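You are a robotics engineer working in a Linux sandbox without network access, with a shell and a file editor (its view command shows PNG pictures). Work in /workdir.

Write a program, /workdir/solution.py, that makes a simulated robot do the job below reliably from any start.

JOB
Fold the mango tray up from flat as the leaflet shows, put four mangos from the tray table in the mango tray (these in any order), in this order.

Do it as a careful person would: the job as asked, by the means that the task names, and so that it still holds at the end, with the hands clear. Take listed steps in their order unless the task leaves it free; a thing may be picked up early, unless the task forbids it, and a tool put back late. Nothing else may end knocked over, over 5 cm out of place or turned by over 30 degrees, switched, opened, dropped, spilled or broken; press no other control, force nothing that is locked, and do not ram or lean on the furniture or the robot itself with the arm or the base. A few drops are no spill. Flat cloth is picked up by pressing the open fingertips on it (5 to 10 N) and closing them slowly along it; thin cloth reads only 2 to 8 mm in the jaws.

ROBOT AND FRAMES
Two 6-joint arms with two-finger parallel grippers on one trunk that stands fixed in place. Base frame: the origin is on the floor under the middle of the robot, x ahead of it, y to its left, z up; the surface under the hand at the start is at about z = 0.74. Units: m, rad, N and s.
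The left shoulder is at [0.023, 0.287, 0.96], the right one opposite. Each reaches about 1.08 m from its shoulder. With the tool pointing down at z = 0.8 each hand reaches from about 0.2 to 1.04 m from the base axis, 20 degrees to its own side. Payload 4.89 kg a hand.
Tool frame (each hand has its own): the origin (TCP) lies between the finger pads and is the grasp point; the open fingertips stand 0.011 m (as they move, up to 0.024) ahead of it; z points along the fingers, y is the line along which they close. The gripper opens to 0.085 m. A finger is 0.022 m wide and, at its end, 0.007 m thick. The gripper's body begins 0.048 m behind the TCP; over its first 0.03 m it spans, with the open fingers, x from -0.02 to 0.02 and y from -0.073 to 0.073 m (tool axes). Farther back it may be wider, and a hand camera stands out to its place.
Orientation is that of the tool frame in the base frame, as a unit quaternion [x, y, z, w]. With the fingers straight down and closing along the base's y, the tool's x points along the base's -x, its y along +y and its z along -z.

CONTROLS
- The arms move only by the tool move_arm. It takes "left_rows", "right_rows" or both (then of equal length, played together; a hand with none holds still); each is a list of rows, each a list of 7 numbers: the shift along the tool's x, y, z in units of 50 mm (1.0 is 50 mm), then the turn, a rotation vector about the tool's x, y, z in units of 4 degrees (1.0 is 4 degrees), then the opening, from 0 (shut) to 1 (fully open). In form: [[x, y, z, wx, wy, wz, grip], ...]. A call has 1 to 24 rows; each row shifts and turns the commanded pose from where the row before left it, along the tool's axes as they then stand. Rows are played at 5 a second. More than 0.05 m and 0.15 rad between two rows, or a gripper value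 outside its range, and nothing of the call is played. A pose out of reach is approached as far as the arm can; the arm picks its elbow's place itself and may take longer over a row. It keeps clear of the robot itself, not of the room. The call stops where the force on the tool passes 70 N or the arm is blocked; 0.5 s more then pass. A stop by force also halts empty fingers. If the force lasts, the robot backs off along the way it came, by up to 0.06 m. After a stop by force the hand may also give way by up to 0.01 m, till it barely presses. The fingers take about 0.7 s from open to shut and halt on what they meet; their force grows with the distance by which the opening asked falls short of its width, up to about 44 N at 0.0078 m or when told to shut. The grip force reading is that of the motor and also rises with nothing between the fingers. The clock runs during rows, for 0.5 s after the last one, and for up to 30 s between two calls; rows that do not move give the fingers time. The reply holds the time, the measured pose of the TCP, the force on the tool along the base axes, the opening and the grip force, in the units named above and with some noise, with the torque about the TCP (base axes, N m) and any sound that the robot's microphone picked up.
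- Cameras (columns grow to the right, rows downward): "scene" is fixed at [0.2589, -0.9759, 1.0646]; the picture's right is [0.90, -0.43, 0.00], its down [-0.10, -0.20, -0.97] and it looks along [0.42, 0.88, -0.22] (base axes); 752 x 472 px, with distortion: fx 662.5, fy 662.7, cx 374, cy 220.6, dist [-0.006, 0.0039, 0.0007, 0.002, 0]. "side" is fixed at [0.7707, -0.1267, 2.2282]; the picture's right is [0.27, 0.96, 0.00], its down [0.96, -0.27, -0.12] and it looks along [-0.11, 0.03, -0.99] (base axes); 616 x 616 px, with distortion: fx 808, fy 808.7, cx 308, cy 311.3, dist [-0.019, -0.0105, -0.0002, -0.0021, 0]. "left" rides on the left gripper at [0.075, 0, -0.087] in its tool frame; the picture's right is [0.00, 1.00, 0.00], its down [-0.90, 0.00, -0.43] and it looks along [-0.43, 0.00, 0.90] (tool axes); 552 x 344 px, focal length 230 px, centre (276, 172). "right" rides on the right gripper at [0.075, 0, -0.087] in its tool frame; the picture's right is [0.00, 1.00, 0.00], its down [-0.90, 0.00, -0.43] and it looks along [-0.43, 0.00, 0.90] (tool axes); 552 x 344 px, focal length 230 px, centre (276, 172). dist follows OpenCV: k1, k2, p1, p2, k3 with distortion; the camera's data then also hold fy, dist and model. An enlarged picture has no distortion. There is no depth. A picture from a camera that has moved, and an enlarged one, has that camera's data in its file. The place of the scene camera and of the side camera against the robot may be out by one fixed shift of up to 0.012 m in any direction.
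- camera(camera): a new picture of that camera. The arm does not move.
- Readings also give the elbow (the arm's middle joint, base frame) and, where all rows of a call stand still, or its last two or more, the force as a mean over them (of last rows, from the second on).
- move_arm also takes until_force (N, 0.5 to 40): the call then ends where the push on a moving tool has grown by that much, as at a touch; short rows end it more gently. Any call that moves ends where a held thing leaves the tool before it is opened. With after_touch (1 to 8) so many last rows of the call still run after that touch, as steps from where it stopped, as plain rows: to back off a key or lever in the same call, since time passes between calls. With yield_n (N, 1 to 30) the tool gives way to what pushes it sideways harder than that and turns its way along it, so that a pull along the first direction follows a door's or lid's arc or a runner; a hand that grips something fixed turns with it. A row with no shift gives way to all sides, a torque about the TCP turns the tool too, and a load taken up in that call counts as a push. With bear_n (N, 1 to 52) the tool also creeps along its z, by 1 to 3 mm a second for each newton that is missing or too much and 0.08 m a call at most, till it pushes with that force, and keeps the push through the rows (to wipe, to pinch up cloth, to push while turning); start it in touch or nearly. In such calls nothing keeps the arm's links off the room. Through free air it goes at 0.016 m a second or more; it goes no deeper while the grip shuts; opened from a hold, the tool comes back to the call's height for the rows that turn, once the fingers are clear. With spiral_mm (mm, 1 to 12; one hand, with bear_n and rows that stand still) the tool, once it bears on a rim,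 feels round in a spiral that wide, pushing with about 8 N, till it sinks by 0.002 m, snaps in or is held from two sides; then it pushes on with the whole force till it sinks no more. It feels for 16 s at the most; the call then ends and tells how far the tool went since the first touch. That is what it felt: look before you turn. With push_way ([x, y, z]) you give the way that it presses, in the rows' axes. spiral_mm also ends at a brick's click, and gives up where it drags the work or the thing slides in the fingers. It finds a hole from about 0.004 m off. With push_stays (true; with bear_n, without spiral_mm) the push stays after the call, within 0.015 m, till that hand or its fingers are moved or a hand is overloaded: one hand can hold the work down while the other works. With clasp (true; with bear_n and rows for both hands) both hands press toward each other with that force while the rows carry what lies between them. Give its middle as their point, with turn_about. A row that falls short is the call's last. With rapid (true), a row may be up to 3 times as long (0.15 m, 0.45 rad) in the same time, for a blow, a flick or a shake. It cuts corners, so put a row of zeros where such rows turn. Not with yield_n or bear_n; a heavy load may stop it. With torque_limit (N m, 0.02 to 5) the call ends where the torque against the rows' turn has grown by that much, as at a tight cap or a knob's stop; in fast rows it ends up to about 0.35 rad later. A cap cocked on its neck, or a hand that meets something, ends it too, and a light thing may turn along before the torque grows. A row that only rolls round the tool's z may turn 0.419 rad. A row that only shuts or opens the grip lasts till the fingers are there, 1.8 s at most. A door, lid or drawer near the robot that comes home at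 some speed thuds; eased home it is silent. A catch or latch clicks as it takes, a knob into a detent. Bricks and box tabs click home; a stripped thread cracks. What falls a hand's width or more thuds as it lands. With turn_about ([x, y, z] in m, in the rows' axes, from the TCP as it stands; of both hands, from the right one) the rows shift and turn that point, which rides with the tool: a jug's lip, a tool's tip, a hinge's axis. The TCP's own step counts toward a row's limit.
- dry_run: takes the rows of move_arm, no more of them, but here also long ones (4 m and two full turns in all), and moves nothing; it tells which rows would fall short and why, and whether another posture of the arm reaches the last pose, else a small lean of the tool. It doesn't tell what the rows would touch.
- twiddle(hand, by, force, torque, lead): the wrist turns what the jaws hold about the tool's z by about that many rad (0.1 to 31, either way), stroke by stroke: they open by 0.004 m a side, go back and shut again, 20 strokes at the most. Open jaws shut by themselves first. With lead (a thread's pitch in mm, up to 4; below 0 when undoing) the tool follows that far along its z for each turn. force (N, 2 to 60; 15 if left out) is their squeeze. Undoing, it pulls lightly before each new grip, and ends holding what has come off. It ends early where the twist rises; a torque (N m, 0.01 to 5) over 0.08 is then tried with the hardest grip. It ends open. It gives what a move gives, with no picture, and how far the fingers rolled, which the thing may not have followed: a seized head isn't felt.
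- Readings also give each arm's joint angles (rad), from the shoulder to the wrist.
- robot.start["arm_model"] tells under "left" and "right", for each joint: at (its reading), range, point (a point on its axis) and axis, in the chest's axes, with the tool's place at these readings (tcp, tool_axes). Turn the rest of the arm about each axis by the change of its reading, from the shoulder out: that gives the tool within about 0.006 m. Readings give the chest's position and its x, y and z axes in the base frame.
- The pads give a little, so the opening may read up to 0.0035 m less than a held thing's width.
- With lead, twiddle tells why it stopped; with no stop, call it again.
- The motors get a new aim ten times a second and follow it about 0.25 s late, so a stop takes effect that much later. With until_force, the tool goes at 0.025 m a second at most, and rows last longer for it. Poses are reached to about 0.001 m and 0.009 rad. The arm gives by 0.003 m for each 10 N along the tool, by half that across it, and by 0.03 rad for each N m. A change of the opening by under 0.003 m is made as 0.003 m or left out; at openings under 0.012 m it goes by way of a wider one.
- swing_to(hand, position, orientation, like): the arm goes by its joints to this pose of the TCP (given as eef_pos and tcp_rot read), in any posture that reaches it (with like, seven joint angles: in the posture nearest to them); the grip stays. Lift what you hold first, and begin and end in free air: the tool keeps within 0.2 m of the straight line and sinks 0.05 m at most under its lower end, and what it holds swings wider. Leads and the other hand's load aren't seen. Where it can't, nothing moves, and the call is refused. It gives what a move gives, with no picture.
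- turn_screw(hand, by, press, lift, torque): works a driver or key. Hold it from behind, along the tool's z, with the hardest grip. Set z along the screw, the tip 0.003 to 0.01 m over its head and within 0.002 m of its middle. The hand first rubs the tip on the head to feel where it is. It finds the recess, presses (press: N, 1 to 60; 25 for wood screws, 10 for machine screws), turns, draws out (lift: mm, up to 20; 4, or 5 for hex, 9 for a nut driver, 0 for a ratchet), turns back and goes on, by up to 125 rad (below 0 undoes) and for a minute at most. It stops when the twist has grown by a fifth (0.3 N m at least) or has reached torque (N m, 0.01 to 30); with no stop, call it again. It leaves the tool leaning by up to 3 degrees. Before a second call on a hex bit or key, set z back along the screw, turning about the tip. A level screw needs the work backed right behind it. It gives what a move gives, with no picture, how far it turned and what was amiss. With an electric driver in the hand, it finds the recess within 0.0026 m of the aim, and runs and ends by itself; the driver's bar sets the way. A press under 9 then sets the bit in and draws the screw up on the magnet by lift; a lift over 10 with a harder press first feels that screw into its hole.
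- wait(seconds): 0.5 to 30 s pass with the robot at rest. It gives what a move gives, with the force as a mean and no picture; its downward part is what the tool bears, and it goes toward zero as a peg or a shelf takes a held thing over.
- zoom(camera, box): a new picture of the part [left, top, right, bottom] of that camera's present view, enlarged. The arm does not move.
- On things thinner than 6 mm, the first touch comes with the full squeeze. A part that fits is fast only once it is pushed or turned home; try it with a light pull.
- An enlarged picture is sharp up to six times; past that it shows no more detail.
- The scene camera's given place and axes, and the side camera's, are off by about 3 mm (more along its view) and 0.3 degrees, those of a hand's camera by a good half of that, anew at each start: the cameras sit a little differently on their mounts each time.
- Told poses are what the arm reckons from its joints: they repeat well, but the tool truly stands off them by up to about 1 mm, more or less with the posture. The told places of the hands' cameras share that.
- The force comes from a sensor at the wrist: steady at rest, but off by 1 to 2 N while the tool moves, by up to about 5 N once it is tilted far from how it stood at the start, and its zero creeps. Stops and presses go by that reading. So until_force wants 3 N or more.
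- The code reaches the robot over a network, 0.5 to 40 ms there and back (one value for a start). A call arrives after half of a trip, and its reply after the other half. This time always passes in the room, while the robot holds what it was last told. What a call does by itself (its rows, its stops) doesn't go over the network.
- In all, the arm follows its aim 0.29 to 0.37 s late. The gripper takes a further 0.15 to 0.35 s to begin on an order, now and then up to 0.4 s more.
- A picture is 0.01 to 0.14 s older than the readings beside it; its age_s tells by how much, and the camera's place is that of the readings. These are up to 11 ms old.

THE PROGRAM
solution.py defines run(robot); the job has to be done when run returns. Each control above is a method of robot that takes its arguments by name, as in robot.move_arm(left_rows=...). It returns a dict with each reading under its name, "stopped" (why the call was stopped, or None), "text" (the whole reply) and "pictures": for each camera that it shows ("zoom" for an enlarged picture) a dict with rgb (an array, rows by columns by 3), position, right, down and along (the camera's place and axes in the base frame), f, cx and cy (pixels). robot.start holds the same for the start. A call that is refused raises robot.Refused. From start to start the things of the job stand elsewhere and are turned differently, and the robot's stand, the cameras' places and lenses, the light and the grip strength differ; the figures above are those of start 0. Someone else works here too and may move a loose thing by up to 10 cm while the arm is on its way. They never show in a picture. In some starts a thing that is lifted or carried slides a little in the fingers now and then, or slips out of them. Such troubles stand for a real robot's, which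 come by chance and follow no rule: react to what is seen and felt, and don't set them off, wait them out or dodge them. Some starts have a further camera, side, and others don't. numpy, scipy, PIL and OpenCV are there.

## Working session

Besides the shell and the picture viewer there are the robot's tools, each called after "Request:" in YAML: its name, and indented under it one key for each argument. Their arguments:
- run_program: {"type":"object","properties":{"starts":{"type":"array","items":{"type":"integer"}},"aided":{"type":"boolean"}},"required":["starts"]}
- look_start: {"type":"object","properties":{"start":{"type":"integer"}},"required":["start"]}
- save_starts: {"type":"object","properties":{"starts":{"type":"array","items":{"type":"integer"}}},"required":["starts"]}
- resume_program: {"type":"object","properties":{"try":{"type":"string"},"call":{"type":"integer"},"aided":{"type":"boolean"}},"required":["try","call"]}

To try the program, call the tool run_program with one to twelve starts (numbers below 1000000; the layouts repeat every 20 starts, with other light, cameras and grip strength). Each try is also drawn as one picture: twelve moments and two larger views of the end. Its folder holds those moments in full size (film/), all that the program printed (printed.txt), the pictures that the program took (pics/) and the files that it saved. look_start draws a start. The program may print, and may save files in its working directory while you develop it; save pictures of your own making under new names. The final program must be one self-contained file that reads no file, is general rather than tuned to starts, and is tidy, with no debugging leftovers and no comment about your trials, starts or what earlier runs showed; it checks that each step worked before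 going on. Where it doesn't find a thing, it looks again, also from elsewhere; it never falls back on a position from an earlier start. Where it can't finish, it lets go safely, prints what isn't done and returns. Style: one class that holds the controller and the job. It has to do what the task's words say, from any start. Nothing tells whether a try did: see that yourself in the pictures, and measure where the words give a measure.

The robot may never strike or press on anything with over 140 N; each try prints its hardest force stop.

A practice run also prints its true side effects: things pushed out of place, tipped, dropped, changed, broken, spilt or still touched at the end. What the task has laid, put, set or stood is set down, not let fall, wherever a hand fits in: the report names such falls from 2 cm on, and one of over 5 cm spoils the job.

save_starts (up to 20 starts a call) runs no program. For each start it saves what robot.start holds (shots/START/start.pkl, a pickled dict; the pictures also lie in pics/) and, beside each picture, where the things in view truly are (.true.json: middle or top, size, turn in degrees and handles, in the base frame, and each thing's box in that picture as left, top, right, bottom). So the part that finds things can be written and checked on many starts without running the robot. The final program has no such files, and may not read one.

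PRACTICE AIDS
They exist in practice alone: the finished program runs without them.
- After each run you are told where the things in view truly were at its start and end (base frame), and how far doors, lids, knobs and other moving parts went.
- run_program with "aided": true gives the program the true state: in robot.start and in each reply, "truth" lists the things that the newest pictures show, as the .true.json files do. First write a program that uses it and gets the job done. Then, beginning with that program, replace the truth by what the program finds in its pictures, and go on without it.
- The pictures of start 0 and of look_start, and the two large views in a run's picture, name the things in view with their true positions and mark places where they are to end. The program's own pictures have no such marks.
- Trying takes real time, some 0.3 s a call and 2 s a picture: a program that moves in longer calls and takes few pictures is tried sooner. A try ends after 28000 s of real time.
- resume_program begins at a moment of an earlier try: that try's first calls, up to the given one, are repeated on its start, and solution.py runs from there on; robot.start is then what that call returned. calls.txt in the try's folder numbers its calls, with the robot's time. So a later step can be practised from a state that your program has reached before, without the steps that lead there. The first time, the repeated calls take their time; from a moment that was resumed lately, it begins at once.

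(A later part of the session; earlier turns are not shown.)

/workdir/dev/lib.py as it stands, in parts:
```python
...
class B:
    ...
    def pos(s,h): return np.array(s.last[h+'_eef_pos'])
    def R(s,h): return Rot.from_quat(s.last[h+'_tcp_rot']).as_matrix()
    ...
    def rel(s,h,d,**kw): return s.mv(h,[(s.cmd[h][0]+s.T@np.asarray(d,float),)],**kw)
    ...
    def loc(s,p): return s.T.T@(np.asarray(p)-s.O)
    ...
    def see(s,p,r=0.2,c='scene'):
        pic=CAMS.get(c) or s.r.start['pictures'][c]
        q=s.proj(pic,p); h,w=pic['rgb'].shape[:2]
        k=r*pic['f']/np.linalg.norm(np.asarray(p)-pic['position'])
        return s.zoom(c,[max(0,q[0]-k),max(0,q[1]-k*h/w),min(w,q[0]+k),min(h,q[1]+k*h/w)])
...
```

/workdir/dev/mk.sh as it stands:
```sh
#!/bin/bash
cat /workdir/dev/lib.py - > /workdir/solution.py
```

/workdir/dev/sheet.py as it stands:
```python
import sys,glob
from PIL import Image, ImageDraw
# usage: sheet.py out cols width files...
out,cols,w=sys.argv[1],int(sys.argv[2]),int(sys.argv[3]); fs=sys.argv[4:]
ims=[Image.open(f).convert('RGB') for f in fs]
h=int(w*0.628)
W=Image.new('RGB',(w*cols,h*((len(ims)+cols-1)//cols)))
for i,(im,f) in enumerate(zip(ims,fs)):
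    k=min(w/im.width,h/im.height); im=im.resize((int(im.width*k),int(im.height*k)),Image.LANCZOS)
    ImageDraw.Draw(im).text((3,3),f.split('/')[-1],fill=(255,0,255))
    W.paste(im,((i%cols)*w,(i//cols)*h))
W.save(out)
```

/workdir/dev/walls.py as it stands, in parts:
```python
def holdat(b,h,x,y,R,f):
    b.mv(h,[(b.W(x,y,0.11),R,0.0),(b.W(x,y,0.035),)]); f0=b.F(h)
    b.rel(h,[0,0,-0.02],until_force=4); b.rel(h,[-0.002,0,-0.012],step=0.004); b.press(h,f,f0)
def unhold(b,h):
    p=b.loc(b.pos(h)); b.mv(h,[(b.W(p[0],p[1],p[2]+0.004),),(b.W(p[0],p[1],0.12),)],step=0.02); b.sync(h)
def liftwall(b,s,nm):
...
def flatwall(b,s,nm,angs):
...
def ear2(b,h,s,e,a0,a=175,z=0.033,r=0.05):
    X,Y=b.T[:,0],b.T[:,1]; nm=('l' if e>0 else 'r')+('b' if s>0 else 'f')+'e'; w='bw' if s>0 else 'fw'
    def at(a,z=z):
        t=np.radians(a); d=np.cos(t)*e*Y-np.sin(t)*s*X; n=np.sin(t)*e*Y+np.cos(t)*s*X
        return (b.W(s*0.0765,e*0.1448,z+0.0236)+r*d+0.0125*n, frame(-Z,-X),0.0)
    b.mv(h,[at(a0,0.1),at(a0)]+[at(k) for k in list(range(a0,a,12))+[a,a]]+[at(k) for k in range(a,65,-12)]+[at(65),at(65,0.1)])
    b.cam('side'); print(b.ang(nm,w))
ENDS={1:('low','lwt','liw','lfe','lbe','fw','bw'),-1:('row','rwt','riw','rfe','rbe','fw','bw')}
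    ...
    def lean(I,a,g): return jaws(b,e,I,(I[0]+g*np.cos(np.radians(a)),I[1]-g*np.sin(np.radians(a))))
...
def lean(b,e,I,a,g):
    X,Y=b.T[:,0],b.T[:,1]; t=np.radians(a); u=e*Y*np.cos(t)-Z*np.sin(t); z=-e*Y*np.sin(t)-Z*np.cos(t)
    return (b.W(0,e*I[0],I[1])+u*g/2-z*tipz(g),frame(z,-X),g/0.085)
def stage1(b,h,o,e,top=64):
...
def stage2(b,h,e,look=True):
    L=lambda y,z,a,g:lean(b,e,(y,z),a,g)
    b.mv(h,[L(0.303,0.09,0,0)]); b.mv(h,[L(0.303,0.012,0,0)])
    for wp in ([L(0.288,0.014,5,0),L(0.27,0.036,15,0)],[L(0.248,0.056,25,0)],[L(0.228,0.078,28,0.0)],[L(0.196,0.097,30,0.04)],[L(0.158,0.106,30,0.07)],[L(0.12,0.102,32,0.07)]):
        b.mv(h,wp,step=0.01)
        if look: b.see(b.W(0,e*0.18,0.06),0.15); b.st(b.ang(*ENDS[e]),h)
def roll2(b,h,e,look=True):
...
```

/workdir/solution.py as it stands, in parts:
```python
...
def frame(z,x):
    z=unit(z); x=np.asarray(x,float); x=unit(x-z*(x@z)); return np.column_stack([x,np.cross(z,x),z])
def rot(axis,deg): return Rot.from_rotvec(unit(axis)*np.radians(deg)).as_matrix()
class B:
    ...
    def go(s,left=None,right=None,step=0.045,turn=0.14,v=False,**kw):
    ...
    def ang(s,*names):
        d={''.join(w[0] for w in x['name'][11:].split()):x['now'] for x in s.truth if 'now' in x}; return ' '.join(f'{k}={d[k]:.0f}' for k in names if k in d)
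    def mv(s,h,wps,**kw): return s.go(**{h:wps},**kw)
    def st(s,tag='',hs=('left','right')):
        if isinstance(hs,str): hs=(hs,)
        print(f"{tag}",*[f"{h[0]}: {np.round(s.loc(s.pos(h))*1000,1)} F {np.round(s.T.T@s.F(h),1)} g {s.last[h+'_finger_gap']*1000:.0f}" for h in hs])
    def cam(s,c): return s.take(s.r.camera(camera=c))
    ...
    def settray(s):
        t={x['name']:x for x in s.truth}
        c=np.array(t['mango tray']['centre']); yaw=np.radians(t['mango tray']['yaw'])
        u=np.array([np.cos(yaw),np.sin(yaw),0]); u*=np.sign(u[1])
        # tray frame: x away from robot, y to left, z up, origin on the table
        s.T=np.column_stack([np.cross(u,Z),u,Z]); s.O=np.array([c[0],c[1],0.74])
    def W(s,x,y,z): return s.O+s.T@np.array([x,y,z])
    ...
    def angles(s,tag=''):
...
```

View /workdir/pics/s.png

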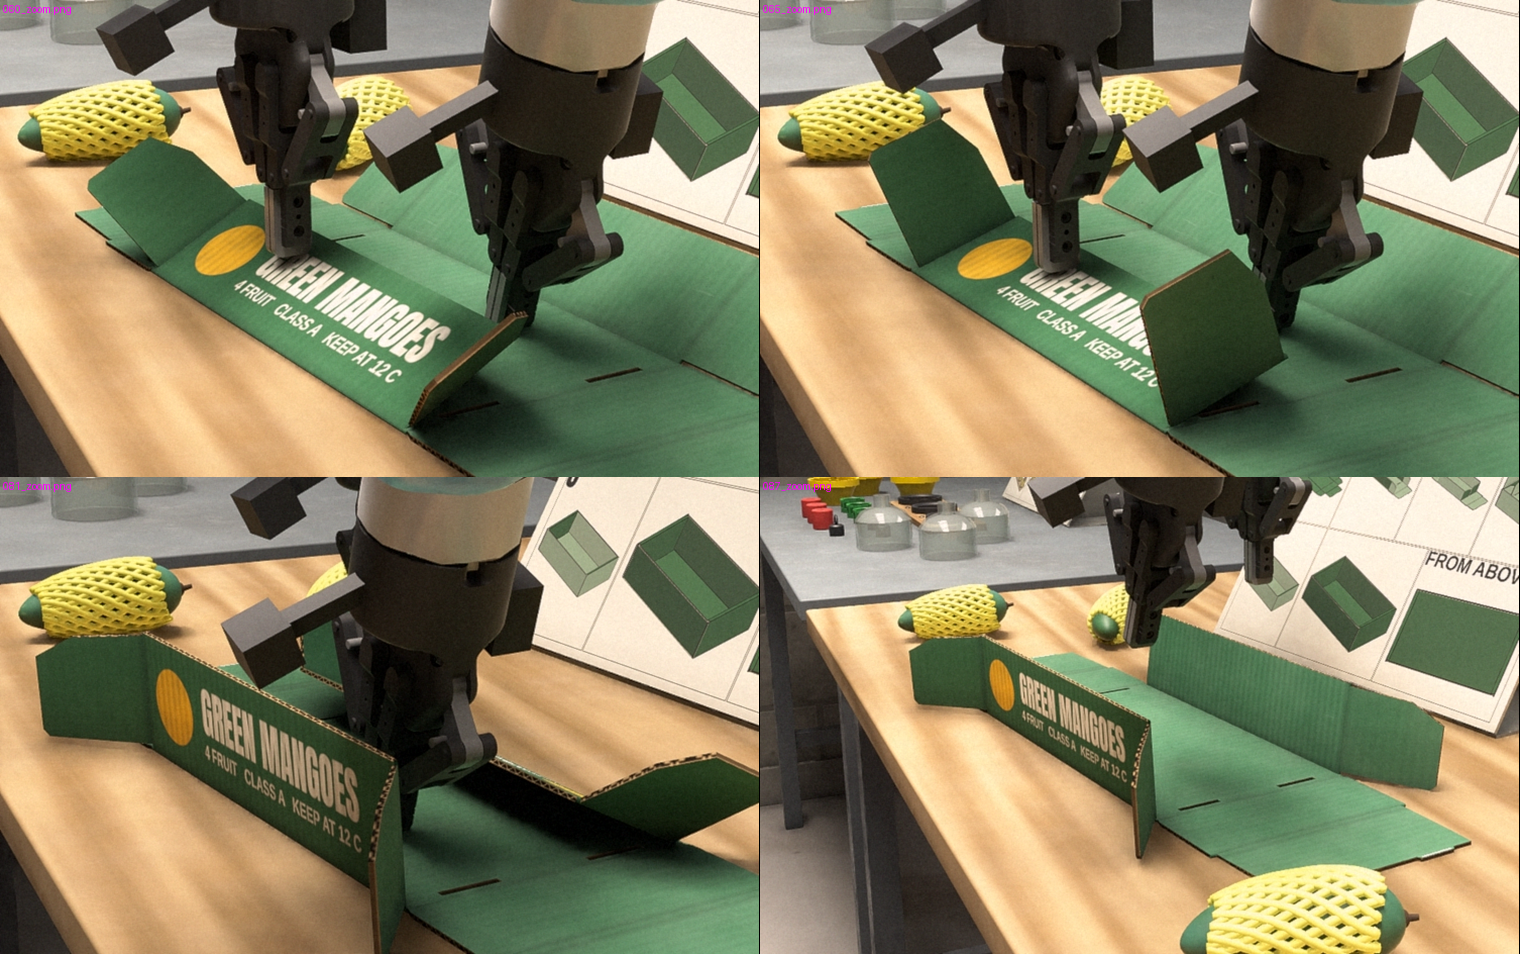

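```bash
cd /workdir && cat runs/015_start0/solution.py | sed -n '/^def run/,$p'; cat runs/013_start0/solution.py | sed -n '/^def run/,$p'
cat >> dev/walls.py <<'EOF'
def ears(b,h,o,e):
    b.settray(); X,Y=b.T[:,0],b.T[:,1]; Rd=frame(-Z,-X)
    b.go(**{h:[(b.W(0,e*0.2,0.14),Rd,0.0)],o:[(b.W(0,-e*0.06,0.14),rot(X,e*15)@Rd,0.0)]})
    holdat(b,o,0,-e*0.06,rot(X,e*15)@Rd,[0,0,25])
    for s in (-1,1): ear2(b,h,s,e,-70)
def nudge(b,h,e):
    X,Y=b.T[:,0],b.T[:,1]; Rd=frame(-Z,-X)
    for s in (-1,1):
        P=lambda x,z:(b.W(s*(x+0.011),e*0.09,z+0.0236),Rd)
        b.mv(h,[P(0.105,0.1),P(0.105,0.055),P(0.085,0.055),P(0.073,0.055),(None,)],step=0.03); b.cam('side'); b.st(b.ang('fw','bw'),h)
        b.mv(h,[P(0.095,0.055),P(0.095,0.1)],step=0.03)
    b.cam('side'); b.angles()
EOF
(cat dev/walls.py; cat <<'EOF'
def run(robot):
    b=B(robot); b.settray()
    liftwall(b,-1,'fw'); liftwall(b,1,'bw')
    flatwall(b,-1,'fw',[178]); flatwall(b,1,'bw',[178]); b.cam('side'); b.angles()
    ears(b,'right','left',-1); unhold(b,'left')
    ears(b,'left','right',1); b.cam('side'); b.angles(); nudge(b,'left',1); unhold(b,'right')
    stage1(b,'left','right',1); stage2(b,'left',1,False); roll2(b,'left',1)
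EOF
) | dev/mk.sh
```

```text
def run(robot):
    b=B(robot); b.settray(); X,Y=b.T[:,0],b.T[:,1]
    Rd=frame(-Z,-X)
    b.mv('left',[(b.W(0,0.2,0.13),)])
    holdat(b,'right',0,-0.07,rot(X,15)@Rd,[0,0,35])
    ear2(b,'left',-1,1,-55); ear2(b,'left',1,1,-55)
    unhold(b,'right'); b.mv('right',[(b.W(0,-0.2,0.13),Rd)])
    holdat(b,'left',0,0.07,rot(X,-15)@Rd,[0,0,35])
    ear2(b,'right',-1,-1,-55); ear2(b,'right',1,-1,-55)
    unhold(b,'left'); b.see(b.W(0,0,0.03),0.25); b.angles()
    liftflap(b,'left','right',1)
def run(robot):
    b=B(robot); b.settray()
    liftwall(b,-1,'fw'); b.settray(); liftwall(b,1,'bw')
    flatwall(b,-1,'fw',(150,160,168))
    flatwall(b,1,'bw',(168,))
    b.see(b.W(0,0,0.03),0.3); b.angles()
```

Request:
run_program:
  starts: [0]
  aided: true

```text
start 0: the program ran to its end; ended at 220 s after 137 calls; force stops 1, the hardest at 70 N; side effects: shop tray is still touched; picture: runs/019_start0/film.png
truly, at the start (base frame, m): mango tray middle [0.588, -0.069, 0.741], turned -82.0 degrees; mango middle [0.523, -0.443, 0.765], turned -27.0 degrees; mango tray inside top [0.592, -0.069, 0.743], turned -82.0 degrees; mango middle [0.756, -0.453, 0.765], turned -27.0 degrees; mango middle [0.686, 0.275, 0.765], turned 43.0 degrees; mango middle [0.528, 0.361, 0.765], turned -14.0 degrees; mango tray left outer wall middle [0.563, 0.112, 0.741], turned to 0.0 degrees (shut 90.0, open 0.0); mango tray left wall top middle [0.557, 0.149, 0.741], turned to 0.0 degrees (shut 90.0, open 0.0); mango tray left back ear middle [0.672, 0.124, 0.741], turned to 0.0 degrees (shut 90.0, open 0.0); mango tray left inner wall middle [0.552, 0.186, 0.741], turned to 0.0 degrees (shut 90.0, open 0.0); mango tray right inner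 wall middle [0.625, -0.325, 0.741], turned to 0.0 degrees (shut 90.0, open 0.0); mango tray right wall top middle [0.619, -0.288, 0.741], turned to 0.0 degrees (shut 90.0, open 0.0); mango tray right outer wall middle [0.614, -0.251, 0.741], turned to 0.0 degrees (shut 90.0, open 0.0); mango tray left front ear middle [0.454, 0.093, 0.741], turned to 0.0 degrees (shut 90.0, open 0.0); mango tray right back ear middle [0.722, -0.232, 0.741], turned to 0.0 degrees (shut 90.0, open 0.0); mango tray right front ear middle [0.505, -0.263, 0.741], turned to 0.0 degrees (shut 90.0, open 0.0)
truly, at the end (base frame, m): mango tray middle [0.587, -0.066, 0.741], turned -82.0 degrees; mango middle [0.523, -0.443, 0.765], turned -27.0 degrees; mango tray inside top [0.591, -0.066, 0.743], turned -82.0 degrees; mango middle [0.756, -0.453, 0.765], turned -27.0 degrees; mango middle [0.686, 0.275, 0.765], turned 43.0 degrees; mango middle [0.528, 0.361, 0.765], turned -14.0 degrees; mango tray left inner wall middle [0.565, 0.094, 0.817], turned to 75.8 degrees (shut 90.0, open 0.0); mango tray left wall top middle [0.56, 0.124, 0.799], turned to 27.3 degrees (shut 90.0, open 0.0); mango tray back wall middle [0.666, -0.055, 0.776], turned to 85.8 degrees (shut 90.0, open 0.0); mango tray front wall middle [0.509, -0.077, 0.776], turned to 85.9 degrees (shut 90.0, open 0.0); mango tray left back ear middle [0.61, 0.086, 0.777], turned to 85.8 degrees (shut 90.0, open 0.0); mango tray left front ear middle [0.523, 0.074, 0.777], turned to 84.4 degrees (shut 90.0, open 0.0); mango tray left outer wall middle [0.563, 0.102, 0.769], turned to 51.5 degrees (shut 90.0, open 0.0); mango tray right back ear middle [0.652, -0.205, 0.777], turned to 86.9 degrees (shut 90.0, open 0.0);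 mango tray right front ear middle [0.564, -0.218, 0.777], turned to 86.0 degrees (shut 90.0, open 0.0); mango tray right outer wall middle [0.613, -0.247, 0.742], turned to 0.1 degrees (shut 90.0, open 0.0)
truly, parts that move: mango tray left outer wall turns from 90 (shut) to 0 (open) degrees: 0 at the start, 0 to 90.4 on the way, 51.5 at the end; mango tray left wall top turns from 90 (shut) to 0 (open) degrees: 0 at the start, -0.3 to 56.9 on the way, 27.3 at the end; mango tray left back ear turns from 90 (shut) to 0 (open) degrees: 0 at the start, -78.8 to 135.8 on the way, 85.8 at the end; mango tray left inner wall turns from 90 (shut) to 0 (open) degrees: 0 at the start, 0 to 137.9 on the way, 75.8 at the end; mango tray right inner wall turns from 90 (shut) to 0 (open) degrees: 0 at the start, 0 to 0.1 on the way, 0.1 at the end; mango tray right wall top turns from 90 (shut) to 0 (open) degrees: 0 at the start, 0 to 0.1 on the way, 0.1 at the end; mango tray right outer wall turns from 90 (shut) to 0 (open) degrees: 0 at the start, 0 to 0.1 on the way, 0.1 at the end; mango tray left front ear turns from 90 (shut) to 0 (open) degrees: 0 at the start, -78.8 to 134.9 on the way, 84.4 at the end
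fw fw=40
bw bw=40
hold l: [-155.7   50.2  130.7] F [-0.3 -0.9  0.4] g 0 r: [ 34.9 -59.5  25.1] F [ 2.6 -0.4 39. ] g 0
178 fw=162 l: [-33.8  50.1  42.9] F [-18.9   7.7  37.6] g 0
  -> fw=86
hold l: [154.1  50.2 131. ] F [-0.1 -0.2  1.1] g 0 r: [-34.6 -60.4  25.3] F [-3.4 -0.  40.4] g 0
178 bw=162 l: [31.5 50.5 43.3] F [-1.4  6.8 33.5] g 0
  -> bw=85
 bw 85; fw 86; lbe -38(w86); low 0; rbe -38(w87); rfe -39(w84); riw -0; row 0; rwt -0; tray [-1.  0.  1.] yaw -82.0 tilt 0
rfe=86 fw=84
rbe=87 bw=83
lfe=84 fw=78
lbe=86 bw=77
 bw 77; fw 78; lbe 86(w78); lfe 84(w77); liw -0; low 0; lwt -0; rbe 87(w78); rfe 86(w76); row 0; tray [-1.  0.  1.] yaw -82.0 tilt 0
fw=92 bw=77 l: [-85.3  90.1  79.3] F [-6.5 -0.7  1.9] g 0
  stopped: stopped in row 13 (right hand): the force on the tool passed its limit at 70 N (the readings are from after the stop); the commanded pose is now the measured one
fw=87 bw=90 l: [88.5 89.9 77.9] F [-0.2 -0.1  1. ] g 0
 bw 86; fw 87; lbe 86(w86); lfe 84(w87); low 0; rbe 87(w86); rfe 86(w86); riw 0; row 0; rwt 0; tray [0. 0. 1.] yaw -82.0 tilt 0
preload l: [ -0.6 301.9  23.6] F [ 1.3 13.7  1.2] g 0
 bw 86; fw 87; lbe 86(w86); lfe 84(w87); liw 24; low 0; lwt -0; rbe 87(w86); rfe 86(w86); row 0; tray [0. 0. 1.] yaw -82.0 tilt 0
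low=90 lwt=14 liw=62 lfe=90 lbe=90 fw=85 bw=85 l: [ -0.6 132.   83.7] F [-1.5  1.1  5.2] g 70
low=90 lwt=14 liw=70 lfe=90 lbe=90 fw=85 bw=85 l: [ -0.6 129.3  77.2] F [-1.6 -0.4  5.7] g 70
low=90 lwt=13 liw=85 lfe=90 lbe=90 fw=85 bw=85 l: [ -0.2 127.6  71.4] F [-0.5 -0.7  5.7] g 64
low=90 lwt=11 liw=101 lfe=90 lbe=90 fw=85 bw=85 l: [ -0.5 127.1  66.3] F [-1.6  0.9  5.3] g 58
low=90 lwt=10 liw=115 lfe=90 lbe=90 fw=85 bw=85 l: [ -0.5 130.   61.7] F [-0.6  1.   4.2] g 48
low=90 lwt=9 liw=128 lfe=90 lbe=90 fw=85 bw=85 l: [  0.3 133.4  58.7] F [-0.9  2.5  4.9] g 39
  stopped: stopped in row 3 (left hand): the held thing left the tool; the commanded pose is now the measured one
low=90 lwt=14 liw=138 lfe=90 lbe=90 fw=86 bw=86 l: [ -0.1 137.2  55.7] F [ 0.3 -0.9  1.5] g 28
low=90 lwt=39 liw=129 lfe=90 lbe=90 fw=86 bw=86 l: [  0.6 143.8  55.9] F [0.1 2.3 3.6] g 16
low=90 lwt=57 liw=122 lfe=90 lbe=90 fw=86 bw=86 l: [  0.6 144.4  55.9] F [-0.1  3.8  2.7] g 9
 bw 86; fw 86; lbe 86(w85); lfe 84(w87); liw 76; low 52; lwt 27; rbe 87(w84); rfe 86(w87); row 0; tray [1. 4. 1.] yaw -82.0 tilt 0
```

```bash
cd /workdir && d=runs/019_start0; ls $d/pics | grep png | tr '\n' ' '; ls $d/film | tr '\n' ' '; sed -n '88,104p' $d/calls.txt; python3 dev/sheet.py pics/s.png 4 470 $(ls $d/pics/*side.png | tail -3| head -2) $(ls $d/pics/*zoom.png | tail -10)
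```

```text
000_left.png 000_right.png 000_scene.png 000_side.png 023_side.png 044_side.png 057_zoom.png 060_side.png 075_zoom.png 078_side.png 081_side.png 090_side.png 094_side.png 104_side.png 108_side.png 109_side.png 111_side.png 115_side.png 117_side.png 133_zoom.png 145_zoom.png 147_zoom.png 149_zoom.png 151_zoom.png 153_zoom.png 155_zoom.png 157_zoom.png 159_zoom.png 162_zoom.png 165_zoom.png 00_0s.png 01_16s.png 02_30s.png 03_50s.png 04_69s.png 05_82s.png 06_101s.png 07_117s.png 08_144s.png 09_172s.png 10_192s.png 11_220s.png 88 161.1 s move_arm
89 161.1 s camera
90 162.4 s move_arm
91 165.6 s move_arm
92 165.6 s camera
93 166.9 s move_arm
94 166.9 s camera
95 168.8 s move_arm
96 171.9 s move_arm
97 173.2 s move_arm
98 174.6 s move_arm
99 175.8 s move_arm
100 177.1 s move_arm
101 178.6 s move_arm
102 179.7 s move_arm
103 180.6 s move_arm
104 181.4 s move_arm
```

View /workdir/pics/s.png

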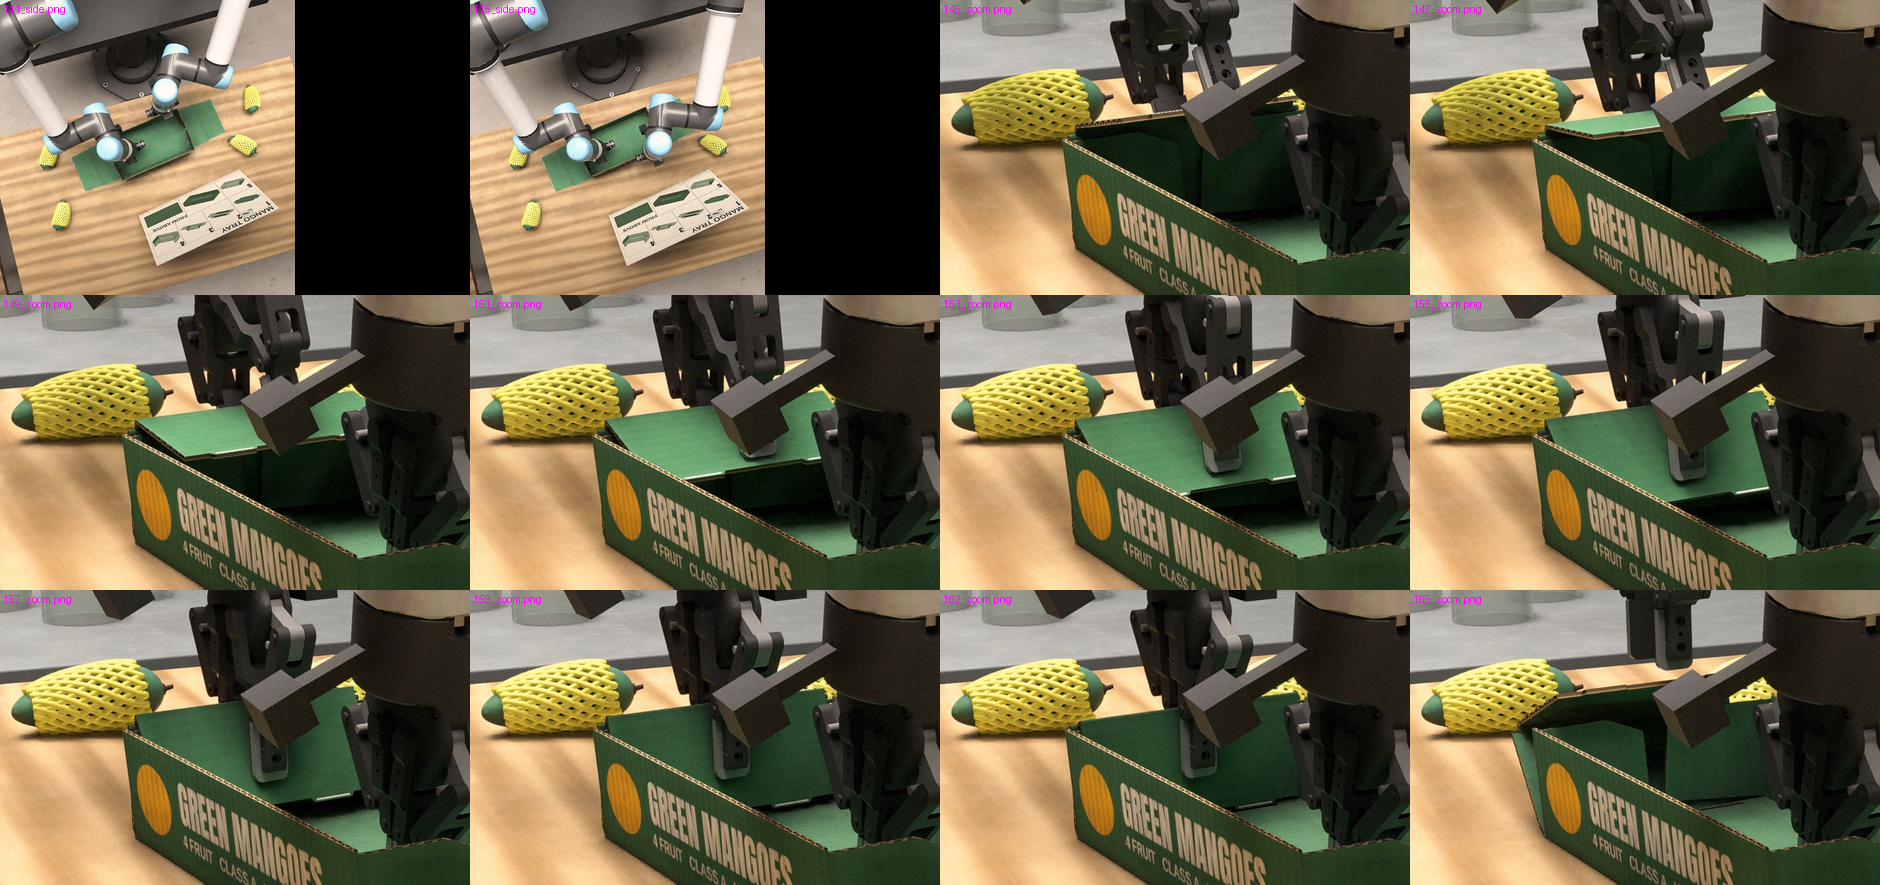

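```bash
cd /workdir && d=runs/019_start0; sed -n '104,122p' $d/calls.txt
cat >> dev/walls.py <<'EOF'
def say(r):
    for l in r['text'].split('\n'):
        if 'sound' in l or 'click' in l or 'hear' in l: print('   SOUND',l[:200],[k for k in r if 'sound' in k])
def roll3(b,h,o,e):
    L=lambda y,z,a,g:lean(b,e,(y,z),a,g)
    def show(r): b.see(b.W(0,e*0.15,0.06),0.12); b.st(b.ang(*ENDS[e][:3]),h); say(r)
    g=0.028
    for wp in ([L(0.129,0.094,30,g),(None,),(None,),L(0.136,0.086,30,g)],[L(0.127,0.074,30,g)],[L(0.125,0.064,28,g)],[L(0.1235,0.054,22,g)],[L(0.122,0.043,12,g)],[L(0.121,0.032,0,g)]):
        show(b.mv(h,wp,step=0.008))
    unhold(b,o)
    p=b.loc(b.cmd[h][0])
    for gg,dz in ((0.02,0.003),(0.014,0.006),(0,0.006),(0,0.012)):
        show(b.mv(h,[(b.W(p[0],p[1],p[2]-dz),None,gg/0.085)]+[(None,)]*3))
    b.mv(h,[(None,None,0.3)]+[(None,)]*3); b.rel(h,[0,0,0.08]); b.see(b.W(0,e*0.15,0.06),0.15); b.angles()
EOF
(cat dev/walls.py; cat <<'EOF'
def run(robot):
    b=B(robot); b.settray()
    b.cmd['right']=(b.pos('right')-0.014*Z,b.R('right')); b.angles(); b.st()
    roll3(b,'left','right',1)
EOF
) | dev/mk.sh
```

```text
104 181.4 s move_arm
105 182.9 s move_arm
106 183.8 s move_arm
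107 189.0 s move_arm
108 189.0 s zoom
109 192.1 s move_arm
110 193.1 s move_arm
111 194.8 s move_arm
112 196.1 s move_arm
113 197.3 s move_arm
114 199.1 s move_arm
115 200.4 s move_arm
116 201.8 s move_arm
117 203.7 s move_arm
118 203.7 s zoom
119 205.0 s move_arm
120 205.0 s zoom
121 206.3 s move_arm
122 206.3 s zoom
```

Request:
resume_program:
  try: "019_start0"
  call: 116
  aided: true

```text
start 0: the program ran to its end; ended at 224 s after 27 calls; force stops 1, the hardest at 70 N; side effects: none; picture: runs/020_start0/film.png
truly, at the start (base frame, m): mango tray middle [0.588, -0.069, 0.741], turned -82.0 degrees; mango middle [0.523, -0.443, 0.765], turned -27.0 degrees; mango tray inside top [0.592, -0.069, 0.743], turned -82.0 degrees; mango middle [0.756, -0.453, 0.765], turned -27.0 degrees; mango middle [0.686, 0.275, 0.765], turned 43.0 degrees; mango middle [0.528, 0.361, 0.765], turned -14.0 degrees; mango tray left outer wall middle [0.563, 0.112, 0.741], turned to 0.0 degrees (shut 90.0, open 0.0); mango tray left wall top middle [0.557, 0.149, 0.741], turned to 0.0 degrees (shut 90.0, open 0.0); mango tray left back ear middle [0.672, 0.124, 0.741], turned to 0.0 degrees (shut 90.0, open 0.0); mango tray left inner wall middle [0.552, 0.186, 0.741], turned to 0.0 degrees (shut 90.0, open 0.0); mango tray right inner wall middle [0.625, -0.325, 0.741], turned to 0.0 degrees (shut 90.0, open 0.0); mango tray right wall top middle [0.619, -0.288, 0.741], turned to 0.0 degrees (shut 90.0, open 0.0); mango tray right outer wall middle [0.614, -0.251, 0.741], turned to 0.0 degrees (shut 90.0, open 0.0); mango tray left front ear middle [0.454, 0.093, 0.741], turned to 0.0 degrees (shut 90.0, open 0.0); mango tray right back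 ear middle [0.722, -0.232, 0.741], turned to 0.0 degrees (shut 90.0, open 0.0); mango tray right front ear middle [0.505, -0.263, 0.741], turned to 0.0 degrees (shut 90.0, open 0.0)
truly, at the end (base frame, m): mango tray middle [0.588, -0.078, 0.741], turned -82.0 degrees; mango middle [0.523, -0.443, 0.765], turned -27.0 degrees; mango tray inside top [0.592, -0.078, 0.743], turned -82.0 degrees; mango middle [0.756, -0.453, 0.765], turned -27.0 degrees; mango middle [0.686, 0.275, 0.765], turned 43.0 degrees; mango middle [0.528, 0.361, 0.765], turned -14.0 degrees; mango tray left wall top middle [0.568, 0.066, 0.812], turned to 73.5 degrees (shut 90.0, open 0.0); mango tray left inner wall middle [0.569, 0.058, 0.779], turned to 99.3 degrees (shut 90.0, open 0.0); mango tray left outer wall middle [0.568, 0.069, 0.776], turned to 89.4 degrees (shut 90.0, open 0.0); mango tray left front ear middle [0.525, 0.06, 0.777], turned to 89.6 degrees (shut 90.0, open 0.0); mango tray left back ear middle [0.612, 0.071, 0.777], turned to 89.6 degrees (shut 90.0, open 0.0); mango tray front wall middle [0.509, -0.089, 0.776], turned to 85.9 degrees (shut 90.0, open 0.0); mango tray back wall middle [0.666, -0.068, 0.776], turned to 85.9 degrees (shut 90.0, open 0.0); mango tray right front ear middle [0.564, -0.231, 0.777], turned to 85.7 degrees (shut 90.0, open 0.0); mango tray right back ear middle [0.651, -0.218, 0.777], turned to 86.6 degrees (shut 90.0, open 0.0); mango tray right outer wall middle [0.612, -0.26, 0.742], turned to 0.1 degrees (shut 90.0, open 0.0)
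truly, parts that move: mango tray left outer wall turns from 90 (shut) to 0 (open) degrees: 0 at the start, 0 to 90.5 on the way, 89.4 at the end; mango tray left wall top turns from 90 (shut) to 0 (open) degrees: 0 at the start, -0.3 to 97.5 on the way, 73.5 at the end; mango tray left back ear turns from 90 (shut) to 0 (open) degrees: 0 at the start, -78.8 to 135.8 on the way, 89.6 at the end; mango tray left inner wall turns from 90 (shut) to 0 (open) degrees: 0 at the start, 0 to 99.3 on the way, 99.3 at the end; mango tray right inner wall turns from 90 (shut) to 0 (open) degrees: 0 at the start, 0 to 0.1 on the way, 0.1 at the end; mango tray right wall top turns from 90 (shut) to 0 (open) degrees: 0 at the start, 0 to 0.1 on the way, 0.1 at the end; mango tray right outer wall turns from 90 (shut) to 0 (open) degrees: 0 at the start, 0 to 0.2 on the way, 0.1 at the end; mango tray left front ear turns from 90 (shut) to 0 (open) degrees: 0 at the start, -78.8 to 134.9 on the way, 89.6 at the end
 bw 85; fw 85; lbe 90(w84); lfe 90(w85); liw 42; low 90; lwt 8; rbe 87(w86); rfe 86(w85); row 0; tray [0. 0. 1.] yaw -82.0 tilt 0
 l: [ -0.7 157.9  96.8] F [-1.4 -0.   4.2] g 70 r: [ -0.1 -49.6  26.1] F [-0.  -4.6 38.4] g 0
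low=90 lwt=9 liw=44 l: [  1.1 159.8 100.8] F [-1.5 -0.5  6.8] g 28
low=90 lwt=34 liw=57 l: [  0.9 152.3  89.3] F [-0.7  2.2  9.8] g 28
low=90 lwt=59 liw=56 l: [  1.  148.4  79.9] F [-0.4 -0.8  8. ] g 28
low=90 lwt=78 liw=54 l: [  0.7 145.4  72.2] F [ 0.1 -1.3  7.5] g 28
low=90 lwt=92 liw=52 l: [  0.7 141.   64. ] F [-0.9  0.5  5.7] g 28
low=90 lwt=97 liw=54 l: [  0.9 135.9  57. ] F [0.5 2.1 5.7] g 29
low=89 lwt=97 liw=65 l: [  0.7 135.6  53.3] F [-0.9  1.3  7. ] g 22
low=89 lwt=91 liw=74 l: [  1.2 134.8  53.6] F [-2.8  3.4 14.6] g 20
low=89 lwt=86 liw=80 l: [  1.4 135.1  53.7] F [-1.6  4.  12.5] g 20
low=89 lwt=85 liw=82 l: [  1.5 135.1  53.7] F [-5.3  5.5 27. ] g 19
 bw 86; fw 86; lbe 90(w85); lfe 90(w87); liw 99; low 89; lwt 74; rbe 87(w89); rfe 86(w84); row 0; tray [-0. -8.  1.] yaw -82.0 tilt 0
```

```bash
nproc; uptime
```

```text
2
 16:12:39 up  1:58,  0 users,  load average: 0.00, 0.00, 0.00
```

```bash
cd /workdir && d=runs/020_start0; python3 dev/sheet.py pics/s.png 2 900 $(ls $d/pics/*zoom.png | tail -6 | sed -n '1p;3p;5p;6p')
```

```text
(no output)
```

View /workdir/pics/s.png

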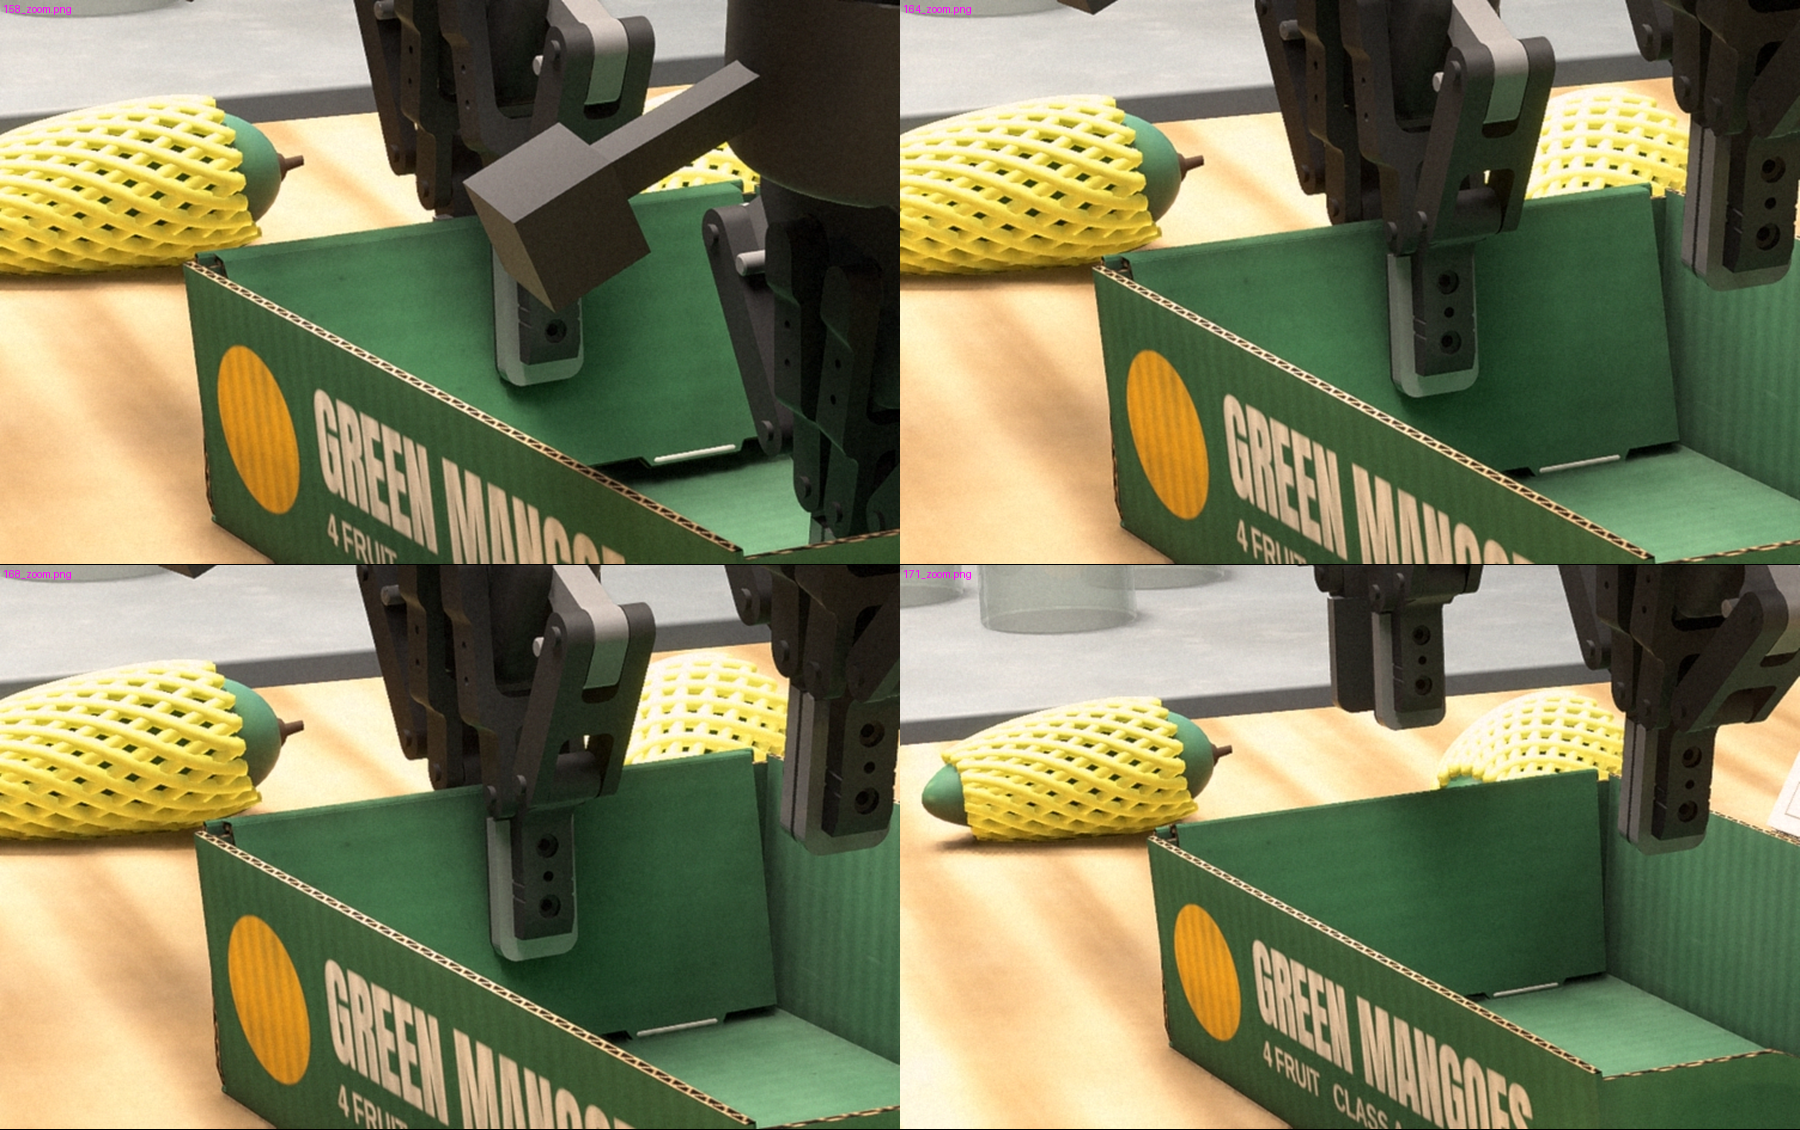

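```bash
cd /workdir && cat >> dev/walls.py <<'EOF'
def roll4(b,h,o,e):
    L=lambda y,z,a,g:lean(b,e,(y,z),a,g)
    def show(r,tag=''): b.see(b.W(0,e*0.14,0.03),0.09); b.st(tag+b.ang(*ENDS[e][:3])+f" gf {r[h+'_gripper_force']:.0f}",h); say(r)
    g=0.028
    show(b.mv(h,[L(0.129,0.094,30,g),(None,),(None,),L(0.136,0.086,30,g),L(0.127,0.074,30,g),L(0.125,0.064,28,g),L(0.1235,0.054,22,g),L(0.122,0.043,12,g),L(0.121,0.032,0,g)],step=0.008))
    show(b.mv(h,[L(0.121,0.009,0,g)],step=0.008))
    unhold(b,o)
    for gg in (0.02,0.015,0,0.022,0,0.022,0):
        r=b.mv(h,[(None,None,gg/0.085)]+[(None,)]*4); show(r,f'{gg} ')
    print(r['text'][-700:])
    b.mv(h,[(None,None,0.3)]+[(None,)]*3); b.rel(h,[0,0,0.085]); b.see(b.W(0,e*0.14,0.03),0.09); b.angles()
    b.settray(); R=frame(-Z,-b.T[:,0])
    b.mv(h,[(b.W(0,e*0.1445,0.108),R,0.0)]+[(None,)]*3)
    for dz in (0.01,0.004,0.004,0.004): show(b.rel(h,[0,0,-dz],step=0.004),'top ')
    b.rel(h,[0,0,0.05]); b.see(b.W(0,e*0.14,0.03),0.09); b.angles()
EOF
(cat dev/walls.py; cat <<'EOF'
def run(robot):
    b=B(robot); b.settray()
    b.cmd['right']=(b.pos('right')-0.014*Z,b.R('right'))
    roll4(b,'left','right',1)
EOF
) | dev/mk.sh
```

```text
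(no output)
```

Request:
resume_program:
  try: "019_start0"
  call: 116
  aided: true

```text
start 0: the program ran to its end; ended at 241 s after 36 calls; force stops 0; side effects: none; picture: runs/021_start0/film.png
truly, at the start (base frame, m): mango tray middle [0.588, -0.069, 0.741], turned -82.0 degrees; mango middle [0.523, -0.443, 0.765], turned -27.0 degrees; mango tray inside top [0.592, -0.069, 0.743], turned -82.0 degrees; mango middle [0.756, -0.453, 0.765], turned -27.0 degrees; mango middle [0.686, 0.275, 0.765], turned 43.0 degrees; mango middle [0.528, 0.361, 0.765], turned -14.0 degrees; mango tray left outer wall middle [0.563, 0.112, 0.741], turned to 0.0 degrees (shut 90.0, open 0.0); mango tray left wall top middle [0.557, 0.149, 0.741], turned to 0.0 degrees (shut 90.0, open 0.0); mango tray left back ear middle [0.672, 0.124, 0.741], turned to 0.0 degrees (shut 90.0, open 0.0); mango tray left inner wall middle [0.552, 0.186, 0.741], turned to 0.0 degrees (shut 90.0, open 0.0); mango tray right inner wall middle [0.625, -0.325, 0.741], turned to 0.0 degrees (shut 90.0, open 0.0); mango tray right wall top middle [0.619, -0.288, 0.741], turned to 0.0 degrees (shut 90.0, open 0.0); mango tray right outer wall middle [0.614, -0.251, 0.741], turned to 0.0 degrees (shut 90.0, open 0.0); mango tray left front ear middle [0.454, 0.093, 0.741], turned to 0.0 degrees (shut 90.0, open 0.0); mango tray right back ear middle [0.722, -0.232, 0.741], turned to 0.0 degrees (shut 90.0, open 0.0); mango tray right front ear middle [0.505, -0.263, 0.741], turned to 0.0 degrees (shut 90.0, open 0.0)
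truly, at the end (base frame, m): mango tray middle [0.588, -0.08, 0.741], turned -82.0 degrees; mango middle [0.523, -0.443, 0.765], turned -27.0 degrees; mango tray inside top [0.592, -0.079, 0.743], turned -82.0 degrees; mango middle [0.756, -0.453, 0.765], turned -27.0 degrees; mango middle [0.686, 0.275, 0.765], turned 43.0 degrees; mango middle [0.528, 0.361, 0.765], turned -14.0 degrees; mango tray left wall top middle [0.569, 0.064, 0.811], turned to 87.6 degrees (shut 90.0, open 0.0); mango tray left inner wall middle [0.569, 0.06, 0.777], turned to 91.8 degrees (shut 90.0, open 0.0); mango tray left outer wall middle [0.568, 0.067, 0.776], turned to 89.6 degrees (shut 90.0, open 0.0); mango tray left front ear middle [0.526, 0.058, 0.776], turned to 89.6 degrees (shut 90.0, open 0.0); mango tray left back ear middle [0.611, 0.07, 0.776], turned to 89.6 degrees (shut 90.0, open 0.0); mango tray front wall middle [0.511, -0.09, 0.776], turned to 87.8 degrees (shut 90.0, open 0.0); mango tray back wall middle [0.665, -0.069, 0.776], turned to 87.7 degrees (shut 90.0, open 0.0); mango tray right front ear middle [0.566, -0.232, 0.776], turned to 85.2 degrees (shut 90.0, open 0.0); mango tray right back ear middle [0.651, -0.22, 0.776], turned to 86.1 degrees (shut 90.0, open 0.0); mango tray right outer wall middle [0.613, -0.261, 0.742], turned to 0.0 degrees (shut 90.0, open 0.0)
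truly, parts that move: mango tray left outer wall turns from 90 (shut) to 0 (open) degrees: 0 at the start, 0 to 90.3 on the way, 89.6 at the end; mango tray left wall top turns from 90 (shut) to 0 (open) degrees: 0 at the start, 0 to 98.5 on the way, 87.6 at the end; mango tray left back ear turns from 90 (shut) to 0 (open) degrees: 0 at the start, 0 to 90 on the way, 89.6 at the end; mango tray left inner wall turns from 90 (shut) to 0 (open) degrees: 0 at the start, 0 to 107 on the way, 91.8 at the end; mango tray right inner wall turns from 90 (shut) to 0 (open) degrees: 0 at the start, 0 to 0 on the way, 0 at the end; mango tray right wall top turns from 90 (shut) to 0 (open) degrees: 0 at the start, 0 to 0 on the way, 0 at the end; mango tray right outer wall turns from 90 (shut) to 0 (open) degrees: 0 at the start, 0 to 0.1 on the way, 0 at the end; mango tray left front ear turns from 90 (shut) to 0 (open) degrees: 0 at the start, 0 to 90 on the way, 89.6 at the end
low=90 lwt=95 liw=56 gf 3 l: [  1.1 135.6  57.3] F [0.2 2.3 4.6] g 29
low=90 lwt=98 liw=62 gf 6 l: [  1.2 135.5  36. ] F [-0.5  4.8 11.4] g 30
0.02 low=90 lwt=87 liw=79 gf 19 l: [  2.1 134.1  35.5] F [-1.3  1.  12.3] g 24
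0.015 low=89 lwt=76 liw=95 gf 17 l: [  2.  134.3  35.5] F [ 0.1  2.3 11. ] g 18
0 low=90 lwt=73 liw=107 gf 14 l: [  1.5 134.2  34.5] F [ 1.  -1.2  7.5] g 9
0.022 low=90 lwt=76 liw=104 gf 0 l: [  1.1 134.9  34.2] F [ 0.4 -0.1  0.4] g 22
0 low=90 lwt=76 liw=104 gf 44 l: [  1.1 134.9  34.2] F [ 0.4 -0.1  0.4] g 9
0.022 low=90 lwt=77 liw=102 gf 0 l: [  1.1 134.9  34.3] F [ 0.3 -0.1  0.3] g 22
0 low=90 lwt=77 liw=103 gf 44 l: [  1.1 134.9  34.2] F [-0.  -0.2  1.1] g 9
finger_gap: 0.0092
left_gripper_force: 43.8
left_joint angles: [0.396, 0.613, 0.0, 1.796, 2.412, 1.576, 0.531]
left_elbow: [0.2829, 0.319, 1.3078]
right_eef_pos: [0.591, -0.1183, 0.8567]
right_tcp_rot: [-0.07, 0.994, 0.09, -0.005]
right_contact_force: [-0.1, -0.1, -0.9]
right_mean force: [-0.31, -0.19, -0.96]
right_moment: [0.03, -0.02, -0.03]
right_finger_gap: 0.0
right_gripper_force: 35.2
right_joint angles: [0.223, 0.438, 0.0, 1.833, 2.288, 1.393, 0.084]
right_elbow: [0.2341, -0.373, 1.3452]
left joints allow a turn about the tool's z of: [3.491, -2.443]
chest position: [0.0001, 0.0, 0.96]
chest axes: [[1.0, 0.0, 0.0], [0.0, 1.0, 0.0], [0.0, 0.0, 1.0]]
stops so far: 1, the hardest at 70 N
 bw 86; fw 86; lbe 90(w85); lfe 90(w86); liw 102; low 90; lwt 77; rbe 86(w87); rfe 85(w86); row -0; tray [ -0. -10.   2.] yaw -82.0 tilt 0
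top low=90 lwt=77 liw=102 gf 35 l: [ -0.2 144.6  97.5] F [-0.  -0.8  0.8] g 0
top low=90 lwt=81 liw=99 gf 35 l: [ -0.4 144.5  95.8] F [-1.4 -0.   5.8] g 0
   SOUND heard: click, click []
top low=90 lwt=81 liw=99 gf 34 l: [ -0.3 143.7  95.5] F [-4.3 -0.5 14.5] g 0
top low=90 lwt=88 liw=92 gf 34 l: [ -0.3 143.3  95. ] F [-6.7  0.2 22.4] g 0
 bw 88; fw 88; lbe 90(w86); lfe 90(w90); liw 92; low 90; lwt 88; rbe 86(w88); rfe 85(w88); row 0; tray [0. 0. 1.] yaw -82.0 tilt 0
```

```bash
cd /workdir; d=$(ls -d runs/* | tail -1); python3 dev/sheet.py pics/s.png 3 620 $(ls $d/pics/*zoom.png | tail -14 | sed -n '1p;3p;4p;8p;9p;14p')
```

```text
(no output)
```

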